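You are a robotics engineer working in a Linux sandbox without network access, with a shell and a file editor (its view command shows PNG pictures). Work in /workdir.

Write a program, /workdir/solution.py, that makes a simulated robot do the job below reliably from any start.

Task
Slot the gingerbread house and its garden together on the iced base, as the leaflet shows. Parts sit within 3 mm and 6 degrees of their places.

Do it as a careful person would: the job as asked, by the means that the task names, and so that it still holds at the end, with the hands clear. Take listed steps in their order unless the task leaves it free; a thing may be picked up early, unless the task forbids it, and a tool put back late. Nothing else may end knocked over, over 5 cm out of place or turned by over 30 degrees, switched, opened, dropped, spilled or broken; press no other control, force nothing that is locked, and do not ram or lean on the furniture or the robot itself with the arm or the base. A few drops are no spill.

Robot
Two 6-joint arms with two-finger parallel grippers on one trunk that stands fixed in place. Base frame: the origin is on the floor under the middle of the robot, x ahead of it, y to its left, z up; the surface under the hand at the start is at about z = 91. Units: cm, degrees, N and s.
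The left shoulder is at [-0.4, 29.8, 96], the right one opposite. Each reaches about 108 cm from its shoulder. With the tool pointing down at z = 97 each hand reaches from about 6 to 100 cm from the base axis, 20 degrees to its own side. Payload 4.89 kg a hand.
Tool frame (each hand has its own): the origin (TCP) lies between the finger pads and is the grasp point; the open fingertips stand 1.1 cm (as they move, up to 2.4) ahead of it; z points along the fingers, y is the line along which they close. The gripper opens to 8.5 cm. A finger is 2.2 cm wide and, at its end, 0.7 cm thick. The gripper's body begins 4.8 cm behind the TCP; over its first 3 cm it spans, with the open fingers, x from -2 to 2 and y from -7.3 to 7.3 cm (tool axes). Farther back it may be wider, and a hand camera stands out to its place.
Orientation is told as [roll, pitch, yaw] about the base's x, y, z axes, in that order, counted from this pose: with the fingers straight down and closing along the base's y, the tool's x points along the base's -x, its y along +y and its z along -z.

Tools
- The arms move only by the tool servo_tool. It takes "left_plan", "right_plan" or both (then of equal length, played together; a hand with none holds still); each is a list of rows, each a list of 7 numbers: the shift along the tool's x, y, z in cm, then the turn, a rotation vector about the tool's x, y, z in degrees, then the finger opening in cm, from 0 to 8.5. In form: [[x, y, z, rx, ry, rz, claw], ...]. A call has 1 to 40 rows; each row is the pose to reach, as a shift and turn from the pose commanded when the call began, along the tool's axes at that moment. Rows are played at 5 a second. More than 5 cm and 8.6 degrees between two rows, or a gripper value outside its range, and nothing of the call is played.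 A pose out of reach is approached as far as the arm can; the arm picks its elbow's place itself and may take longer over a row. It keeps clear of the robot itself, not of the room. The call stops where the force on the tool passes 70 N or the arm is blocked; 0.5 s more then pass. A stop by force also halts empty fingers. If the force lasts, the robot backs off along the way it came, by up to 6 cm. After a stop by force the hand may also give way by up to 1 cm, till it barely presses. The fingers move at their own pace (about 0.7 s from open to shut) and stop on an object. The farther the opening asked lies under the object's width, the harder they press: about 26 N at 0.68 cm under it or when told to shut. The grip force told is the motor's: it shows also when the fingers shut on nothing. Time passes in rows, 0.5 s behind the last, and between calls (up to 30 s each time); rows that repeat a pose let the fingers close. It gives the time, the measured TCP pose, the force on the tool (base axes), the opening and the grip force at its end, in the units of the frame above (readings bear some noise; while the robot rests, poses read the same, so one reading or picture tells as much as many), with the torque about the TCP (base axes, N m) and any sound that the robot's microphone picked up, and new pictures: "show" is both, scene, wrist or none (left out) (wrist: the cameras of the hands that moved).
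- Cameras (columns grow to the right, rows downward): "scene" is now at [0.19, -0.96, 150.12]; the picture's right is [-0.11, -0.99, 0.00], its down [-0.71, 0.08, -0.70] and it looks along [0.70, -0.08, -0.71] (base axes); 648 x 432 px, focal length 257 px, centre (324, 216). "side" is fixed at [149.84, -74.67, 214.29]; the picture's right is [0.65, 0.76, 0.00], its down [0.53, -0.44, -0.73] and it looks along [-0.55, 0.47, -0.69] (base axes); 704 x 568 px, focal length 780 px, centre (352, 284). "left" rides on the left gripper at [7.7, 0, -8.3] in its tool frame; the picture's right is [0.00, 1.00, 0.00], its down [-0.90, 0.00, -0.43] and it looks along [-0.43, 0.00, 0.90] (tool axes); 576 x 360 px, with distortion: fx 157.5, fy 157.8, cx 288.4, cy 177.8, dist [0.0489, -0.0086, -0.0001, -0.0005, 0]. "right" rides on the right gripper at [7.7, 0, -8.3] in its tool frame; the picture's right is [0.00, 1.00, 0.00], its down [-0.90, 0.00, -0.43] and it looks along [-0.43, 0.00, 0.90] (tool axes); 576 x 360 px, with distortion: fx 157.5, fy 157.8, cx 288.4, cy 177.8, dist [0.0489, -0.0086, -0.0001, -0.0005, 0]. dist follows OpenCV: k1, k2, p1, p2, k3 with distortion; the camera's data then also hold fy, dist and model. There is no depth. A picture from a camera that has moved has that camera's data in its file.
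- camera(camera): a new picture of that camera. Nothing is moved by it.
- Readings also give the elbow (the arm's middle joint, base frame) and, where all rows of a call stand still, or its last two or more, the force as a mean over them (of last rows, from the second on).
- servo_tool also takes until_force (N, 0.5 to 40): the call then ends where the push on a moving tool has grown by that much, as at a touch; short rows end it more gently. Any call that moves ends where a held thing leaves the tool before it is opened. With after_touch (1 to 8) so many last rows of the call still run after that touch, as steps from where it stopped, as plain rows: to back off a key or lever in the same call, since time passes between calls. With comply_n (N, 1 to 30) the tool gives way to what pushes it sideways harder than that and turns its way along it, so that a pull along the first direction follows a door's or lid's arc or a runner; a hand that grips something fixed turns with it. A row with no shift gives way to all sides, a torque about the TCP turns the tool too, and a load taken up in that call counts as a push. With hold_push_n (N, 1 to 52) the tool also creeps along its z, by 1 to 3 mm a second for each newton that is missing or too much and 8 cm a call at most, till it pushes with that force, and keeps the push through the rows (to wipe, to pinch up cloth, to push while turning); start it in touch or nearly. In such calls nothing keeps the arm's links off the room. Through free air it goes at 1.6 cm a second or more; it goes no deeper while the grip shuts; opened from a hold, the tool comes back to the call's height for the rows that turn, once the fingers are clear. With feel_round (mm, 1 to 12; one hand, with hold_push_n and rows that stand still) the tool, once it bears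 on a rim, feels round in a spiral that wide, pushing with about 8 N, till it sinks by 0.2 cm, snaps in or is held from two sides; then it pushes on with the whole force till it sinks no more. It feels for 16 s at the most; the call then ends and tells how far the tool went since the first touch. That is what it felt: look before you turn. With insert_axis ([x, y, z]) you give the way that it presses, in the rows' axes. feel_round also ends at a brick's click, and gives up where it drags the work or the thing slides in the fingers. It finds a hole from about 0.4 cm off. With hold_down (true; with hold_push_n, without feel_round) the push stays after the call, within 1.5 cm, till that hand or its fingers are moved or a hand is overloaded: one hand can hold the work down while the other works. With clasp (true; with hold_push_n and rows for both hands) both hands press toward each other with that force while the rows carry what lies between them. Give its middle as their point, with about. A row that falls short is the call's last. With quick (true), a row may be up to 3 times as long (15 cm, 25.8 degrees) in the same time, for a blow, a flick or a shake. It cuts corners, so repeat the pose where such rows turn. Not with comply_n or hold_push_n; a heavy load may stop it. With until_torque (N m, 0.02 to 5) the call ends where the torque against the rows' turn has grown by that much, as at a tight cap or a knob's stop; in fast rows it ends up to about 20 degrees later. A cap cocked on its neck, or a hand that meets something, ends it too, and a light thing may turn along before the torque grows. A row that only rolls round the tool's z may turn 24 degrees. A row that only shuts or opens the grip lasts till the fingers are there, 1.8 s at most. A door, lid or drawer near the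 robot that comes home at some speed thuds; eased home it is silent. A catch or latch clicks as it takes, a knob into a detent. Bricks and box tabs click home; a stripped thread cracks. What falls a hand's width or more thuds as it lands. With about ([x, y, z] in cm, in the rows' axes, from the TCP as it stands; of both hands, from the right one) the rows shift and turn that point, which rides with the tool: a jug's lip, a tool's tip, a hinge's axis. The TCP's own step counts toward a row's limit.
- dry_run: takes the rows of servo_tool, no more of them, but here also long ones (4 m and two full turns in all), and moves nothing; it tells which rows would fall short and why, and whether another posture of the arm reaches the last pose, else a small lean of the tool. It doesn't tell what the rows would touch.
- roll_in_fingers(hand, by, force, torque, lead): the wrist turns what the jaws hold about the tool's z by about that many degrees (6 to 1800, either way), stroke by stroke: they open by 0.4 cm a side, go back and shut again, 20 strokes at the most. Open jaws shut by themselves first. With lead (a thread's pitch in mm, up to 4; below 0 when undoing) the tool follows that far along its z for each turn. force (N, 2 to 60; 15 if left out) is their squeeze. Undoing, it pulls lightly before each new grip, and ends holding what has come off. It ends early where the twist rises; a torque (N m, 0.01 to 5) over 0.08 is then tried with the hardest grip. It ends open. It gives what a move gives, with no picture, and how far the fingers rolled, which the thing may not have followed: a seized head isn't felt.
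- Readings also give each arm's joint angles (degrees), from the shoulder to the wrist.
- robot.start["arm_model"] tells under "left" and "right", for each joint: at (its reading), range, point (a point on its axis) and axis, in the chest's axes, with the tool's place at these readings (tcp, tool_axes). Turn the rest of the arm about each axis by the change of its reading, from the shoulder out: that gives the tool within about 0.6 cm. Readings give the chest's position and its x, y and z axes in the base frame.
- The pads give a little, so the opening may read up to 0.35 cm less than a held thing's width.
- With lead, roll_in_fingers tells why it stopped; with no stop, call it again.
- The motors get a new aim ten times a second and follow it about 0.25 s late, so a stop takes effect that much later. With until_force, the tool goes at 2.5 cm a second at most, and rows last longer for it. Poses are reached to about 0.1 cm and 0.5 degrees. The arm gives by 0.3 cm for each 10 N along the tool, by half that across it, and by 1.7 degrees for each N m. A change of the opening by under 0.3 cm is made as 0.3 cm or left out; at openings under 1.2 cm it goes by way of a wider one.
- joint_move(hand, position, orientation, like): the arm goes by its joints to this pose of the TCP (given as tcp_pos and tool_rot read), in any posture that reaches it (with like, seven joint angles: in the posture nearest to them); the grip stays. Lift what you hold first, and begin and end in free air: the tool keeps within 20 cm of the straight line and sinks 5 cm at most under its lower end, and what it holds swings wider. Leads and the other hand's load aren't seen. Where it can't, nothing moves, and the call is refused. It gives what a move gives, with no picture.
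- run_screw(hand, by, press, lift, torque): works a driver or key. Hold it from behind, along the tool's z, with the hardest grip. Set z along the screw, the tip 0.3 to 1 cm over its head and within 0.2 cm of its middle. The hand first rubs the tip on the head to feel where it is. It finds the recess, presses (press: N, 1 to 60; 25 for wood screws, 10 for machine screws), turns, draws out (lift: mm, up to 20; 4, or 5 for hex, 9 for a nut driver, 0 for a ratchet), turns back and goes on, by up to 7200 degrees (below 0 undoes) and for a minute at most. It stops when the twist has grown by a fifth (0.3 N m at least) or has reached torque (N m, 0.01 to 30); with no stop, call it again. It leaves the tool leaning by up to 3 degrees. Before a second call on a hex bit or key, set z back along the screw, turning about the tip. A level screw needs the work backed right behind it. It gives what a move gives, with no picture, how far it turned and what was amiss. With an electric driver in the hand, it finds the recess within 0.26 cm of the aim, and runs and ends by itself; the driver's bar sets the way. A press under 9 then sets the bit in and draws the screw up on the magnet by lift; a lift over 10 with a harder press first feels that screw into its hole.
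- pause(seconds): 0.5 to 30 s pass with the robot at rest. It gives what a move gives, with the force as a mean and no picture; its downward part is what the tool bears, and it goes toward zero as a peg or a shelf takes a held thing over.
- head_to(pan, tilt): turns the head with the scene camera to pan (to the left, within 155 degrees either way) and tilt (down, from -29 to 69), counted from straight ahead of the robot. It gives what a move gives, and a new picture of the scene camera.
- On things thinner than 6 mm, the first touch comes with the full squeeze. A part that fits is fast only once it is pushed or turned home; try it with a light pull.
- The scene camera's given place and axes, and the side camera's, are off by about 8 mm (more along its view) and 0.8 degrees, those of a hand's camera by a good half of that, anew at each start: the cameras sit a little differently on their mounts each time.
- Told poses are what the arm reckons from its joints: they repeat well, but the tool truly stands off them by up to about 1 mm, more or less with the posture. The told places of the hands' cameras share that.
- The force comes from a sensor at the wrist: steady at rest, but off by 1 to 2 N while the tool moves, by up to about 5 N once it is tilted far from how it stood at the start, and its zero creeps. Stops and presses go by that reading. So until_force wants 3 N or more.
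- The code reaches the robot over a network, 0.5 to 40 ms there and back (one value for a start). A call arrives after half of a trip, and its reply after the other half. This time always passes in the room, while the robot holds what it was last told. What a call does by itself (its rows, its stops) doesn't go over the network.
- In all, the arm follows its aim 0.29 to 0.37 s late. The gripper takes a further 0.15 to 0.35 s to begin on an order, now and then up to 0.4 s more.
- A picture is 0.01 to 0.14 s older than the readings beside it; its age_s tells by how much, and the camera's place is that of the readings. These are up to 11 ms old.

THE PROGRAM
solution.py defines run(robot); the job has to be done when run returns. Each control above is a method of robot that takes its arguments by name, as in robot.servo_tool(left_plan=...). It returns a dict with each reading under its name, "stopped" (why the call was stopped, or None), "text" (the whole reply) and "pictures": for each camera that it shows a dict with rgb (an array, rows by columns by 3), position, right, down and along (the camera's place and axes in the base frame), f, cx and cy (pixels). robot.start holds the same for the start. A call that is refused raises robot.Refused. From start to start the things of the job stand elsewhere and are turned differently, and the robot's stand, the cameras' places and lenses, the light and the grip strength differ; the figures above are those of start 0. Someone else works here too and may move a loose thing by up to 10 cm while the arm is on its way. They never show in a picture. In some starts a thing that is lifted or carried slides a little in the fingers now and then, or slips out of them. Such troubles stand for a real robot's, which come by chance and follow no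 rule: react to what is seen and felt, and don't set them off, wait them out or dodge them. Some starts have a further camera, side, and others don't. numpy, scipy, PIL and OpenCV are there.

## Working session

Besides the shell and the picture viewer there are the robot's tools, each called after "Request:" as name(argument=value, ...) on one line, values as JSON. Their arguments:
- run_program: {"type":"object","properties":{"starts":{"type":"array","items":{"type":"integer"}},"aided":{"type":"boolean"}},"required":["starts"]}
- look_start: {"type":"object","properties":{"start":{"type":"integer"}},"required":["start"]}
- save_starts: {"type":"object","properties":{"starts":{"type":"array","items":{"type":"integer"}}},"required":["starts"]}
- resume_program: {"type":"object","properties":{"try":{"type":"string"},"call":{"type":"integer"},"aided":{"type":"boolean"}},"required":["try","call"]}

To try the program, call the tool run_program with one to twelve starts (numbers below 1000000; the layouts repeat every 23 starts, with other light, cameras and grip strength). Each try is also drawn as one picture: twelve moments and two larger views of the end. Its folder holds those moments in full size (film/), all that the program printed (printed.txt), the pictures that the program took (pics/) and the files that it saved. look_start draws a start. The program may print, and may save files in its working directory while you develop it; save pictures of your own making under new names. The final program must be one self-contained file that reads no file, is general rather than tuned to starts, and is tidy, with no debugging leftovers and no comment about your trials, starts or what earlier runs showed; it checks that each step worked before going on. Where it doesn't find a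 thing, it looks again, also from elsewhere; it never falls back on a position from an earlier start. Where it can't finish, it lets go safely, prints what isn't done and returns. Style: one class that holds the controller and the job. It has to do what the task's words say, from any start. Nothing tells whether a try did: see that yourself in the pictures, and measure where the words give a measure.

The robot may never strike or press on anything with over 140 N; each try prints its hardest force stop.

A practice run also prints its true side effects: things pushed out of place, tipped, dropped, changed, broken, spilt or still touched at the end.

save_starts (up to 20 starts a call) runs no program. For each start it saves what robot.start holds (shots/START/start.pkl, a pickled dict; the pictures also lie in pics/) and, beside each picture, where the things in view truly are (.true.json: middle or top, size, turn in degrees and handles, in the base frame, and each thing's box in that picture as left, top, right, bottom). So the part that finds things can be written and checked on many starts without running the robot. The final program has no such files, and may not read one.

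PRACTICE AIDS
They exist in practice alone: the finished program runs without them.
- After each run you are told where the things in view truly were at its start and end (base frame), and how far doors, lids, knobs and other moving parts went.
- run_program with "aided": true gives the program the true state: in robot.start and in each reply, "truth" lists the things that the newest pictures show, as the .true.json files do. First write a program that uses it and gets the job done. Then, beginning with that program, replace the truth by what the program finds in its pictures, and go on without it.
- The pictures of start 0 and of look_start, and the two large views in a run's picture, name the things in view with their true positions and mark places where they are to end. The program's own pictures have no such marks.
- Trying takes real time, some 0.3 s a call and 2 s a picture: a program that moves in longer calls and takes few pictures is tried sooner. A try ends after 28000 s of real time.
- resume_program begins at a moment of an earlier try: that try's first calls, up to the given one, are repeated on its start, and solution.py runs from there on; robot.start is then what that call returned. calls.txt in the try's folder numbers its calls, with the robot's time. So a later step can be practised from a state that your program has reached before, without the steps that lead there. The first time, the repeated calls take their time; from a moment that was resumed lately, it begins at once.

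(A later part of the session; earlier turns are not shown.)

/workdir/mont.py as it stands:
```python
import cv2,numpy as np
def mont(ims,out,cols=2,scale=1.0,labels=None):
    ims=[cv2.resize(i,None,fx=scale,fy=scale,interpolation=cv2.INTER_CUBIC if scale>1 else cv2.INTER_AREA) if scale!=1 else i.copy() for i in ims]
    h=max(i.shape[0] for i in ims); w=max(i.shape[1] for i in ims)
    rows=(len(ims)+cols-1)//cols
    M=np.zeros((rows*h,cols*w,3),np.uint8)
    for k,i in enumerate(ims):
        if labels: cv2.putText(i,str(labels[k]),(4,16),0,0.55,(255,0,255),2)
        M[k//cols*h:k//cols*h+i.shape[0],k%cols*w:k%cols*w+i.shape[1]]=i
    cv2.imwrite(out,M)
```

```bash
cd /workdir && wc -l src/*.py && cat mk lg ed.py dev.py
```

```text
  427 src/a_model.py
  425 src/b2_job.py
  508 src/b_job.py
    4 src/c_run.py
   65 src/z_debug.py
 1429 total
#!/bin/bash
cd /workdir
if [ "$1" = final ]; then cat src/a_model.py src/b_job.py src/b2_job.py src/c_run.py > solution.py
else cat src/a_model.py src/b_job.py src/b2_job.py src/c_run.py src/${1:-z_debug}.py > solution.py; fi
python3 -c "import solution"
#!/bin/bash
# lg RUN from to
awk -v a=${2:-0} -v b=${3:-99999} '$1>=a && $1<=b' runs/$1/log.txt | grep -v "recognise_base.* True\|STOP.*touch\|  scan#\|find_stick" | sed 's/  */ /g; s/\[ /[/g; s/^ *\([0-9]*\) [0-9.]*/\1/' | cut -c1-150
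import re
def sub(f,old,new,n=1):
    p=f'/workdir/src/{f}.py'; s=open(p).read()
    assert s.count(old)>=1,('missing',old)
    assert n==0 or s.count(old)==n,(s.count(old),old)
    open(p,'w').write(s.replace(old,new))
def method(f,name,new):
    """replace a def (method or function) up to the next def/decorator/section at the same depth"""
    p=f'/workdir/src/{f}.py'; s=open(p).read()
    m=re.search(r'^( *)def '+name+r'\(',s,re.M); ind=m.group(1)
    e=re.search(r'\n+(?= {0,%d}[^ \n])'%len(ind),s[m.end():])
    end=m.end()+e.start() if e else len(s.rstrip('\n'))
    open(p,'w').write(s[:m.start()]+new.strip('\n')+s[end:])
import sys,glob,pickle,importlib,time
import numpy as np, cv2
from types import SimpleNamespace
sys.path.insert(0,'/workdir')
src=''.join(open(f'/workdir/src/{f}.py').read() for f in ('a_model','b_job','b2_job'))
exec(compile(src,'core','exec'),globals())
from util import truth,start,load
from mont import mont
np.set_printoptions(suppress=True,precision=2,linewidth=170)
def survey(path):
    d=pickle.load(open(glob.glob(f'/workdir/runs/{path}')[0]+'/survey.pkl','rb'))
    b=GingerbreadBuilder(SimpleNamespace(start=d['start'])); b.local=d['local']; b.parent=d['parent']
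    for _,v in d['views']: v.image=v.lens['rgb'].astype(np.float32)
    return b,d['views']
def overlay(b,v,names,reach=2,s=2,gain=1.0,crop=None,wire=False):
    im=cv2.resize(np.clip(v.image[:,:,::-1]*gain,0,255).astype(np.uint8),None,fx=s,fy=s,interpolation=cv2.INTER_CUBIC)
    allp=[]
    for n in names:
        tc=inv(b.pose_of(v.camera,v))@b.pose_of(n,v)
        if wire:
            for p in b.pieces_of(n,v):
                X=carry(tc,p.points); X=X[X[:,2]>0.5]
                for q in project(v.lens,X): cv2.circle(im,tuple(((q+.5)*s-.5).round().astype(int).tolist()),0,(0,255,255),-1); allp.append(q)
            continue
        e=b.edges(n,v,reach)
        if not e: continue
        P=project(v.lens,carry(tc,e.points)); err=b.edge_errors(e)
        for p,q,r in zip(P,e.pixels,err):
            a=tuple(((p+.5)*s-.5).round().astype(int).tolist()); c=tuple(((q+.5)*s-.5).round().astype(int).tolist())
            cv2.line(im,a,c,(255,0,255),1); cv2.circle(im,a,0 if s<3 else 1,(0,255,0) if abs(r)<.8 else (0,0,255),-1); allp.append(p)
    if crop and allp:
        c=((np.min(allp,0)+np.max(allp,0))/2*s).astype(int); h=crop*s//2
        im=cv2.copyMakeBorder(im,h,h,h,h,0)[c[1]:c[1]+2*h,c[0]:c[0]+2*h]
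    return im
def showmaps(v):
    m=colour_maps(v.image); im=np.zeros_like(v.image)
    for k,c in dict(ginger=(0,100,200),green=(0,255,0),pink=(255,0,255),red=(0,0,255),yellow=(0,255,255),hole=(255,100,0),white=(50,50,50)).items(): im+=m[k][...,None]*np.array(c,np.float32)
    return im.clip(0,255).astype(np.uint8)
_cache={}
def snap(run,i,when='after'):
    if run not in _cache: _cache[run]=pickle.load(open(glob.glob(f'/workdir/runs/{run}')[0]+'/snaps.pkl','rb'))
    d=_cache[run]; s=d['snaps'][i]
    b=GingerbreadBuilder(SimpleNamespace(start=d['start'])); b.local,b.parent=map(dict,s[when]); b.tints=s['tints']; b.grips=dict(s.get('grips',{'left':5,'right':5}))
    for v in s['views']: v.image=v.lens['rgb'].astype(np.float32)
    if s['views']: b.tools=dict(s['views'][-1].tools); b.gaps=dict(s['views'][-1].gaps); b.joints={h:joints_for(h,b.tools[h]) for h in SIDES}
    return b,s['views'],s
def around(b,v,names,centre,crop=130,s=4,gain=1.2,reach=2,wire=False):
    im=overlay(b,v,names,reach,s,gain,None,wire)
    c=((project(v.lens,carry(inv(b.pose_of(v.camera,v)),centre))+.5)*s).astype(int); h=crop*s//2
    c=np.clip(c,0,im.shape[1::-1])
    return cv2.copyMakeBorder(im,h,h,h,h,0)[c[1]:c[1]+2*h,c[0]:c[0]+2*h]
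def mid(b,n,v): return carry(b.pose_of(n,v)@inv(b.pose_of(n)),b.middle_of(n))
```

```bash
cd /workdir && cat src/a_model.py
```

```text
"""Slots the gingerbread house and its garden together on the iced base.

Every thing is modelled as a set of convex pieces. The same models serve to find the things in
the pictures, to measure their poses by their edges, and to keep the hands clear of them.
Lengths are in cm, angles in degrees, forces in N. A pose is a 4 x 4 matrix.
"""
from collections import namedtuple
from functools import lru_cache
from itertools import chain, islice, product
from types import SimpleNamespace

import cv2
import numpy as np
from numpy.linalg import inv, norm
from scipy.sparse.csgraph import dijkstra
from scipy.spatial import ConvexHull
from scipy.spatial.distance import cdist
from scipy.spatial.transform import Rotation

# ---------------------------------------------------------------- poses

UP = np.array([0.0, 0.0, 1.0])


def pose(shift=(0, 0, 0), turn=(0, 0, 0)):
    """The pose with this shift and this rotation vector."""
    matrix = np.eye(4)
    matrix[:3, :3] = cv2.Rodrigues(np.radians(np.array(turn, float)))[0]
    matrix[:3, 3] = shift
    return matrix


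def step(numbers):
    return pose(numbers[:3], numbers[3:6])


def numbers_of(matrix):
    """The shift and the rotation vector of a pose, as six numbers."""
    return np.r_[matrix[:3, 3], Rotation.from_matrix(matrix[:3, :3]).as_rotvec(degrees=True)]


def carry(matrix, points):
    return np.asarray(points) @ matrix[:3, :3].T + matrix[:3, 3]


def unit(vectors):
    return vectors / (norm(vectors, axis=-1, keepdims=True) + 1e-12)


def from_axes(origin, z_axis, y_hint):
    """The pose with this z axis whose y axis is nearest to the hint."""
    z = unit(np.array(z_axis, float))
    x = unit(np.cross(y_hint, z))
    return np.vstack([np.c_[x, np.cross(z, x), z, origin], [0, 0, 0, 1]])


def angle(a, b):
    return np.degrees(np.arccos(np.clip(unit(a) @ unit(b), -1, 1)))


def turn_onto(a, b):
    """The least turn that takes one direction onto another."""
    return pose(turn=unit(np.cross(a, b)) * angle(a, b))


def ramp(value, zero_at, one_at):
    return np.clip((value - zero_at) / (one_at - zero_at), 0, 1)


SAME = pose()
HALF_TURN = pose(turn=(0, 0, 180))
FINGERS_DOWN = pose(turn=(0, 180, 0))

# ---------------------------------------------------------------- shapes

COLOURS = {
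    "table": (130, 124, 112), "wood": (112, 92, 66), "white": (135, 133, 130),
    "hole": (42, 34, 26), "ginger": (96, 55, 28), "green": (30, 68, 38), "pink": (135, 95, 104),
    "red": (112, 32, 31), "yellow": (128, 100, 23), "stick": (148, 146, 143),
    "black": (30, 29, 28), "unknown": (0, 0, 0)}
COLOUR_NUMBER = {name: number for number, name in enumerate(COLOURS)}
UNMEASURED = [COLOUR_NUMBER[name] for name in ("white", "wood", "unknown")]
LOG_COLOUR = np.log(np.array(list(COLOURS.values())) + 6.0)


def piece(colour, corners, spacing=0.35):
    """A convex piece: its planes, and points along its edges with their directions."""
    corners = np.unique(np.round(corners, 5), axis=0)
    planes = np.unique(ConvexHull(corners).equations.round(4) + 0.0, axis=0)
    lies_on = (np.abs(corners @ planes[:, :3].T + planes[:, 3]) < 3e-3).astype(int)
    points, directions = [], []
    for i, j in np.argwhere(np.triu(lies_on @ lies_on.T >= 2, 1)):
        edge = corners[j] - corners[i]
        if norm(edge) > 0.05:
            count = int(np.ceil(norm(edge) / spacing))
            points += [corners[i] + edge * (k + 0.5) / count for k in range(count)]
            directions += [unit(edge)] * count
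    low, high = corners.min(0), corners.max(0)
    bounds = np.r_[np.c_[np.eye(3), -high], np.c_[-np.eye(3), low]]
    return SimpleNamespace(
        colour=COLOUR_NUMBER[colour], corners=corners, planes=np.r_[planes, bounds],
        low=low, high=high, centre=(low + high) / 2, radius=norm(high - low) / 2,
        points=np.array(points), directions=np.array(directions))


def box(colour, x, y, z, spacing=0.35):
    return piece(colour, list(product(x, y, z)), spacing)


def plate(colour, middle, *sides):
    """A plate 0.8 thick from convex outlines (x, z): one across its middle, the others mirrored."""
    outlines = [middle + [(-x, z) for x, z in middle]]
    outlines += [[(sign * x, z) for x, z in side] for side in sides for sign in (1, -1)]
    return [piece(colour, [(x, y, z) for x, z in outline for y in (-0.4, 0.4)])
            for outline in outlines]


def rod(colour, radius, span, at=SAME, spacing=0.35):
    """A round rod along z."""
    turns = np.arange(16) * np.pi / 8
    ring = 1.013 * radius * np.c_[np.cos(turns), np.sin(turns)]
    return piece(colour, carry(at, [(x, y, z) for x, y in ring for z in span]), spacing)


def directions_all_round(count):
    z = np.linspace(-1, 1, 2 * count + 1)[1::2]
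    turns = np.arange(count) * np.pi * (3 - np.sqrt(5))
    return np.c_[np.sqrt(1 - z * z) * np.cos(turns), np.sqrt(1 - z * z) * np.sin(turns), z]


def marking(x, y, length, width=0.9, z=0):
    """The mouth of a slot."""
    return box("hole", (x - length / 2, x + length / 2), (y - width / 2, y + width / 2),
               (z - 0.01, z + 0.01), max(0.25, length / 20))


def leaning(colour, across, heights):
    """A patch of the leaflet, which leans back."""
    return piece(colour, [(x, 0.47 * z + y, z) for x, y, z in product(across, (0, 0.5), heights)], 2)


def lollipop(colour):
    """Its origin is the middle of the ball; the stick points along -z."""
    return [piece(colour, 1.215 * directions_all_round(110)), rod("stick", 0.27, (-STICK, -1.1), spacing=0.2)]


TABLE_TOP = 91.0
BOARD_TOP = 92.2
BASE_TOP = 94.6
STICK = 5.2
ALONG_X = pose(turn=(0, 90, 0))
GABLE_SIDES = ([(4.55, 0), (5.45, 0), (5.45, 3), (4.55, 3)],
               [(5.45, 0), (6.9, 0), (6.9, 5), (5.45, 6.45)],
               [(6.9, 0), (8, 0), (8, 5.05), (7.47, 5.57), (6.9, 5)])
TREE_TIERS = ([(0.45, 0.8), (3.2, 0.8), (2.05, 3.4), (0.45, 3.4)],
              [(0.45, 3.4), (2.6, 3.4), (1.35, 5.8), (0.45, 5.8)])

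# A plate's origin is where its middle meets the top of the base; the base's is on its top.
SHAPES = {
    "table": [box("table", (19, 125), (-75, 95), (-4, 0), 50)],
    "board": [box("wood", (-12.5, 67.3), (-25.65, 7.65), (-1.2, 0), 1.5),
              box("wood", (-9.5, 9.5), (-10.8, 6.3), (0, 2.2), 1),
              box("wood", (45.5, 64.5), (-9.05, 6.75), (0, 2.2), 1),
              *[box("wood", (x - 0.5, x + 0.5), (-13.4, -11.4), (0, 1), 1) for x in (51, 59)],
              *[marking(0, y, 16.3 if y >= 0 else 13.1, z=2.2) for y in (-9, -4.5, 0, 4.5)],
              *[marking(x, y, 6.8, z=2.2) for x, y in product((50, 60), (-3.2, 1, 5.2))],
              *[marking(x, -7.6, 0.66, 0.66, 2.2) for x in (51.5, 58.5)]],
    "leaflet": [leaning("white", (-21, 21), (0, 26.7)), leaning("hole", (-19.7, 10.6), (24.5, 26.1)),
                *[leaning("ginger", (x - 1.6, x + 1.6), (z - 1.2, z + 1.2))
                  for x, z in ((-5.2, 20.8), (5.2, 20.8), (15.4, 20.8), (-2.4, 5.6), (11.2, 5.6))]],
    "base": [box("white", (-14, 14), (-11, 11), (-2.1, 0), 1.5),
             box("white", (-14.5, 14.5), (-11.5, 11.5), (-2.4, -2.1), 1.5),
             marking(-4.5, 8.5, 5.1), marking(-7.5, -0.5, 2.5), marking(-1.5, -0.5, 2.5),
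             marking(9.5, 5.5, 2.5), marking(9.5, -4.5, 2.5),
             marking(-10.1, -9.2, 3.7), marking(1.1, -9.2, 3.7),
             marking(-8.5, -5.5, 0.66, 0.66), marking(-0.5, -5.5, 0.66, 0.66),
             *[rod("hole", 0.68, (-0.01, 0.03), pose((-4.5, -2.2 - 1.95 * k, 0)))
               for k in range(5)]],
    "door gable": plate("ginger", [(1.5, 5.1), (1.5, 10.4), (0, 11.9)],
                        [(1.5, 0), (4.55, 0), (4.55, 7.35), (1.5, 10.4)],
                        [(0, 5.1), (1.5, 4.3), (1.5, 5.1)],
                        [(1.8, 0), (1.8, -1.2), (4.2, -1.2), (4.2, 0)], *GABLE_SIDES),
    "window gable": plate("ginger", [(4.55, 0), (4.55, 7.35), (0, 11.9)],
                          [(0, 0), (0, -1.2), (2.5, -1.2), (2.5, 0)], *GABLE_SIDES),
    "wall": plate("ginger", [(6.4, 3), (6.4, 6)], [(0, 0), (4.05, 0), (4.05, 3), (0, 3)],
                  [(4.95, 0), (6.4, 0), (6.4, 3), (4.95, 3)]),
    "lower tree half": plate("green", [(0.45, -1.2), (0.45, 3.8)], *TREE_TIERS,
                             [(0.45, -1.2), (1.2, -1.2), (1.2, 0.8), (0.45, 0.8)],
                             [(0.45, 5.8), (1.85, 5.8), (1.06, 7.5), (0.45, 7.5)]),
    "pointed tree half": plate("green", [(1.85, 5.8), (0, 9.8)], *TREE_TIERS,
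                               [(0.45, 0), (1.2, 0), (1.2, 0.8), (0.45, 0.8)],
                               [(0, 3.8), (0.45, 3.8), (0.45, 5.8), (0, 5.8)]),
    "fence": plate("ginger", [(0.6, 0), (0.6, 2.7), (0, 3.3)],
                   [(0, 0), (0, -1.2), (1.8, -1.2), (1.8, 0)],
                   *[[(x - 0.6, 0), (x + 0.6, 0), (x + 0.6, 2.7), (x, 3.3), (x - 0.6, 2.7)]
                     for x in (1.2, 2.4)]),
    "roof": [box("ginger", (-4.9, 4.9), (-6.5, 6.5), (-0.4, 0.4), 0.5), rod("pink", 1, (0.4, 2.2))],
    "candy stick": [rod("red" if k % 2 else "stick", 0.6,
                        (11 * k / 15 - 5.5, 11 * (k + 1) / 15 - 5.5), ALONG_X) for k in range(15)],
    "red lollipop": lollipop("red"),
    "yellow lollipop": lollipop("yellow"),
}


@lru_cache(maxsize=None)
def gripped_roof(yaw, force):
    """A roof gives a little between pads that close square to this direction."""
    turn = pose(turn=(0, 0, yaw))
    squash = turn @ np.diag([1, 0.985 - 0.004 * force, 1, 1]) @ inv(turn)
    return [piece(list(COLOURS)[p.colour], carry(squash, p.corners)) for p in SHAPES["roof"]]


# ---------------------------------------------------------------- the robot

SIDES = {"left": 1, "right": -1}
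UPPER_ARM, FOREARM, SIDE_STEP, WRIST_STEP, HAND_LENGTH = 42.5, 39.2, 13.4, 10.0, 24.21
SHOULDER, ARM_RADIUS = np.array([6.0, -42.0, 96.0]), 6.0
JOINT_RANGE = np.array([(-24.5, 110), (-60, 100), (16, 150), (-55, 260), (22, 158), (-168, 168)])
STEPS = np.array([0.1, 0.1, 0.1, 0.5, 0.5, 0.5])  # the arm moves by whole steps of this size


def other(hand):
    return "left" if hand == "right" else "right"


def finger_tip(gap):
    """How far the finger tips stand ahead of the TCP."""
    return np.sqrt(5.7 ** 2 - (gap / 2 - 0.6) ** 2) - 3.3


@lru_cache(maxsize=None)
def gripper(gap):
    """The pieces of a hand at this opening, in its tool frame; the two pads come first."""
    g, tip = gap / 2, finger_tip(gap)
    links = [("black", 1.1, [(g, tip), (g + 0.72, tip), (g + 0.72, tip - 3.8), (g, tip - 3.8)]),
             ("unknown", 1.1, [(g + 0.7, tip - 0.65), (g + 1.45, tip - 0.9),
                               (g + 1.45, tip - 4), (g + 0.7, tip - 4)]),
             ("unknown", 1.4, [(g, tip - 3.8), (g + 1.45, tip - 3.9), (g + 3.1, tip - 4.6),
                               (g + 3.1, tip - 6), (g, tip - 6.3)]),
             ("unknown", 1.4, [(g + 3.1, tip - 4.6), (6.4 + 0.2 * g, -6.6 - 0.5 * g),
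                               (6.4 + 0.2 * g, -8.5 - 0.4 * g), (3, -10), (g + 1.5, tip - 6)]),
             ("unknown", 2.0, [(g, tip - 4.9), (g + 1.4, tip - 4.9), (2, -10), (0.6, -10)])]
    pieces = [piece(colour, [(x, sign * y, z) for y, z in outline for x in (-half, half)], 0.5)
              for colour, half, outline in links for sign in (1, -1)]
    palm = [(x, sign * y, z) for half, y, z in ((1.9, 2.8, -4.8), (3.2, 4, -7), (3.8, 4, -9.3))
            for x in (-half, half) for sign in (1, -1)]
    return pieces + [piece("unknown", palm, 0.7), rod("unknown", 4, (-19, -9.3), spacing=2),
                     box("unknown", (-6.2, -3.5), (-2, 2), (-12.5, -8), 0.7)]


@lru_cache(maxsize=None)
def gripper_points(gap):
    """Points all over a hand and its camera, each with the room that it is to keep."""
    pieces = gripper(gap) + [box("unknown", (4, 9.7), (-2.4, 2.4), (-12, -7.8), 0.7)]
    points = np.vstack([array for p in pieces for array in (p.points, p.corners)])
    return np.c_[points, np.clip(0.08 * (finger_tip(gap) - 2 - points[:, 2]), 0, 1)]


def mirrored(matrix, hand):
    """The left arm is the mirror image of the right one."""
    mirror = np.diag([1.0, -SIDES[hand], 1, 1])
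    return mirror @ matrix @ mirror


def shoulder_of(hand):
    return SHOULDER * (1, -SIDES[hand], 1)


def joints_for(hand, tool):
    """The six joint angles for a tool pose, or None where they are out of the working range."""
    x, _, z, tcp = mirrored(tool, hand)[:3].T
    wrist = tcp - HAND_LENGTH * z - SHOULDER
    if norm(wrist[:2]) < 1.5 * SIDE_STEP:
        return None
    swing = np.arctan2(wrist[1], wrist[0]) - np.arcsin(SIDE_STEP / norm(wrist[:2]))
    ahead = np.array([np.cos(swing), np.sin(swing), 0])
    aside = np.array([-ahead[1], ahead[0], 0])
    link = unit(np.cross(z, aside))
    end = wrist - WRIST_STEP * link
    out, up = end @ ahead, end[2]
    cosine = (out ** 2 + up ** 2 - UPPER_ARM ** 2 - FOREARM ** 2) / (2 * UPPER_ARM * FOREARM)
    elbow = np.arccos(np.clip(cosine, -1, 1))
    lift = np.arctan2(out, up) - np.arctan2(FOREARM * np.sin(elbow), UPPER_ARM + FOREARM * cosine)
    pitch = lift + elbow + np.arctan2(link[2], link @ ahead)
    roll = np.arctan2(np.cross(-link, x) @ z, -link @ x)
    joints = np.degrees([swing, lift, elbow, pitch, np.arccos(z @ aside), roll])
    return joints if np.all((joints > JOINT_RANGE[:, 0]) & (joints < JOINT_RANGE[:, 1])) else None


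def arm_at(hand, joints):
    """The tool pose at these joint angles, and balls (x, y, z, radius) that enclose the arm."""
    swing, lift, elbow, pitch, tilt, roll = np.radians(joints)
    ahead = np.array([np.cos(swing), np.sin(swing), 0])
    aside = np.array([-ahead[1], ahead[0], 0])
    upper, fore, link = (np.sin(a) * ahead + np.cos(a) * UP
                         for a in (lift, lift + elbow, lift + elbow - pitch + np.pi / 2))
    bend = SHOULDER + UPPER_ARM * upper
    end = bend + FOREARM * fore
    corner = end + SIDE_STEP * aside
    wrist = corner + WRIST_STEP * link
    z = np.cos(tilt) * aside + np.sin(tilt) * np.cross(aside, link)
    x = -np.cos(roll) * link - np.sin(roll) * np.cross(z, link)
    tool = np.vstack([np.c_[x, np.cross(z, x), z, wrist + HAND_LENGTH * z], [0, 0, 0, 1]])
    chain = [bend + SIDE_STEP * aside, bend, end, corner, wrist, wrist + 5 * z]
    centres = np.vstack([np.linspace(a, b, int(norm(b - a) / 4) + 2)
                         for a, b in zip(chain, chain[1:])])
    return mirrored(tool, hand), np.c_[centres * (1, -SIDES[hand], 1), np.full(len(centres), ARM_RADIUS)]


# ---------------------------------------------------------------- rays and distances

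def bounds_of(pieces):
    return np.min([p.low for p in pieces], axis=0), np.max([p.high for p in pieces], axis=0)


def distance_to(pieces, points, radii, limit):
    """The least distance from balls to pieces, counted up to the limit."""
    low, high = bounds_of(pieces)
    near = np.maximum(points - high, low - points).max(1) - radii < limit
    points, radii = points[near], radii[near]
    for p in pieces if near.any() else ():
        limit = min(limit, ((points @ p.planes[:, :3].T + p.planes[:, 3]).max(1) - radii).min())
    return limit


def hits(p, origins, rays):
    """The rays (unit vectors) that hit a piece, and how far they run."""
    to_centre = p.centre - origins
    along = np.maximum(np.einsum("ij,ij->i", rays, to_centre), 0)
    near = np.flatnonzero(np.einsum("ij,ij->i", to_centre, to_centre) - along ** 2 < p.radius ** 2)
    if not len(near):
        return near, np.zeros(0)
    slopes = rays[near] @ p.planes[:, :3].T + 1e-12
    runs = -(origins[near] @ p.planes[:, :3].T + p.planes[:, 3]) / slopes
    enter = np.where(slopes < 0, runs, -np.inf).max(1)
    leave = np.where(slopes > 0, runs, np.inf).min(1)
    hit = (enter < leave) & (enter > 0)
    return near[hit], enter[hit]


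# ---------------------------------------------------------------- pictures

GAMMA = 2.2


def project(lens, points):
    """Array coordinates (column, row) of points that are given in the camera's frame."""
    depth = np.maximum(points[..., 2], 1e-3)
    x, y = points[..., 0] / depth, points[..., 1] / depth
    k1, k2, p1, p2, _ = lens.get("dist", np.zeros(5))
    square = np.minimum(x * x + y * y, 5)
    scale = 1 + square * (k1 + k2 * square)
    column = x * scale + 2 * p1 * x * y + p2 * (square + 2 * x * x)
    row = y * scale + p1 * (square + 2 * y * y) + 2 * p2 * x * y
    return np.stack([lens["cx"] + lens["f"] * column,
                     lens["cy"] + lens.get("fy", lens["f"]) * row], -1) - 0.5


def sample(image, pixels):
    """The image's values at a two-dimensional array of pixels; 0 outside it."""
    pixels = np.clip(pixels, -9, 9999).astype(np.float32)
    return cv2.remap(image, pixels[..., 0], pixels[..., 1], cv2.INTER_LINEAR)


def colour_maps(image):
    """For each telling colour, how much each pixel looks like it (0 to 1)."""
    logs = np.log(cv2.GaussianBlur(image, (0, 0), 0.7) + 4)
    warm, sunny = logs[..., 0] - logs[..., 1], logs[..., 1] - logs[..., 2]
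    light = logs[..., 1] - np.percentile(logs[..., 1], 90)
    around = cv2.morphologyEx(logs, cv2.MORPH_CLOSE, np.ones((13, 13)))
    white = ramp(around[..., 0] - around[..., 2], 0.3, 0.15) * ramp(
        around[..., 1] - np.percentile(logs[..., 1], 90), -0.7, -0.4)

    def without_icing(share):
        return cv2.morphologyEx(share, cv2.MORPH_CLOSE, np.ones((7, 7)))

    return {
        "ginger": without_icing(ramp(warm, 0.28, 0.42) * ramp(sunny - 0.35 * warm, 0, 0.15)
                                * ramp(sunny - warm, 0.75, 0.5)),
        "green": without_icing(ramp(warm, -0.15, -0.4) * ramp(sunny, 0.2, 0.4)),
        "pink": ramp(warm, 0.1, 0.2) * ramp(warm, 0.7, 0.5) * ramp(sunny, 0.08, -0.02)
        * ramp(light, -1.3, -0.9),
        "red": ramp(warm, 0.4, 0.7) * ramp(sunny - 0.35 * warm, 0.1, -0.05),
        "yellow": ramp(sunny - warm, 0.4, 0.7) * ramp(warm, -0.05, 0.08) * ramp(light, -1.4, -1),
        "hole": ramp(around[..., 1] - logs[..., 1], 0.12, 0.6) * white,
        "white": white * ramp(around[..., 1] - logs[..., 1], 0.3, 0.1)}


def find_edges(image, pixels, normals, colours, reach):
    """Looks along each normal for the step from the first of its two colours to the second.

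    Gives how far from the pixel the step lies, and whether there is one.
    """
    half = int(np.clip(reach, 3, 7))
    places = np.arange(-2 * reach - 7, 2 * reach + 8) / 2
    profiles = sample(image, pixels[:, None] + places[:, None] * normals[:, None])
    soften = np.eye(3) - 0.22
    expected = (LOG_COLOUR[colours[:, 1]] - LOG_COLOUR[colours[:, 0]]) @ soften
    size = norm(expected, axis=1, keepdims=True) + 1e-6
    sums = np.cumsum(np.log(profiles + 6) @ soften, axis=1)
    sums = np.concatenate([np.zeros_like(sums[:, :1]), sums], axis=1)
    at = np.arange(7, len(places) - 7)
    steps = (sums[:, at + half + 1] - sums[:, at + 1] - sums[:, at] + sums[:, at - half]) / half
    strength = np.where(size > 0.15, np.einsum("nmc,nc->nm", steps, expected) / size ** 2,
                        norm(steps, axis=2) / 0.12)
    peaks = np.zeros(strength.shape, bool)
    peaks[:, 1:-1] = (strength[:, 1:-1] >= strength[:, :-2]) & (strength[:, 1:-1] > strength[:, 2:])
    merit = peaks * np.minimum(strength, 0.8 + 0.1 * strength) * (1 - 0.4 * (places[at] / reach) ** 2)
    best = merit.argmax(1)
    rows = np.arange(len(best))
    window = profiles[rows[:, None], at[best][:, None] + np.arange(-5, 6)] ** GAMMA
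    rises = np.maximum(np.einsum("nmc,nc->nm", np.diff(window, axis=1),
                                 window[:, -1] - window[:, 0]), 1e-6) ** 2
    offsets = places[at[best]] + rises @ np.linspace(-2.25, 2.25, 10) / rises.sum(1)
    return offsets, peaks[rows, best] & (strength[rows, best] > 0.25)


def solve(errors, spread, start):
    """The numbers that make the pixel errors small, robustly, and lie about `spread` from 0."""
    numbers = np.array(start, float)
    for width in (3, 1.5, 0.8, 0.5, 0.5):
        now = errors(numbers)
        slopes = np.stack([errors(numbers + 1e-3 * e) - now for e in np.eye(len(numbers))], 1) * 1e3
        weighted = slopes.T * (1.5 / (1 + (now / width) ** 2))
        numbers -= np.linalg.solve(weighted @ slopes + np.diag(spread ** -2.0),
                                   weighted @ now + numbers / spread ** 2)
    return numbers
```

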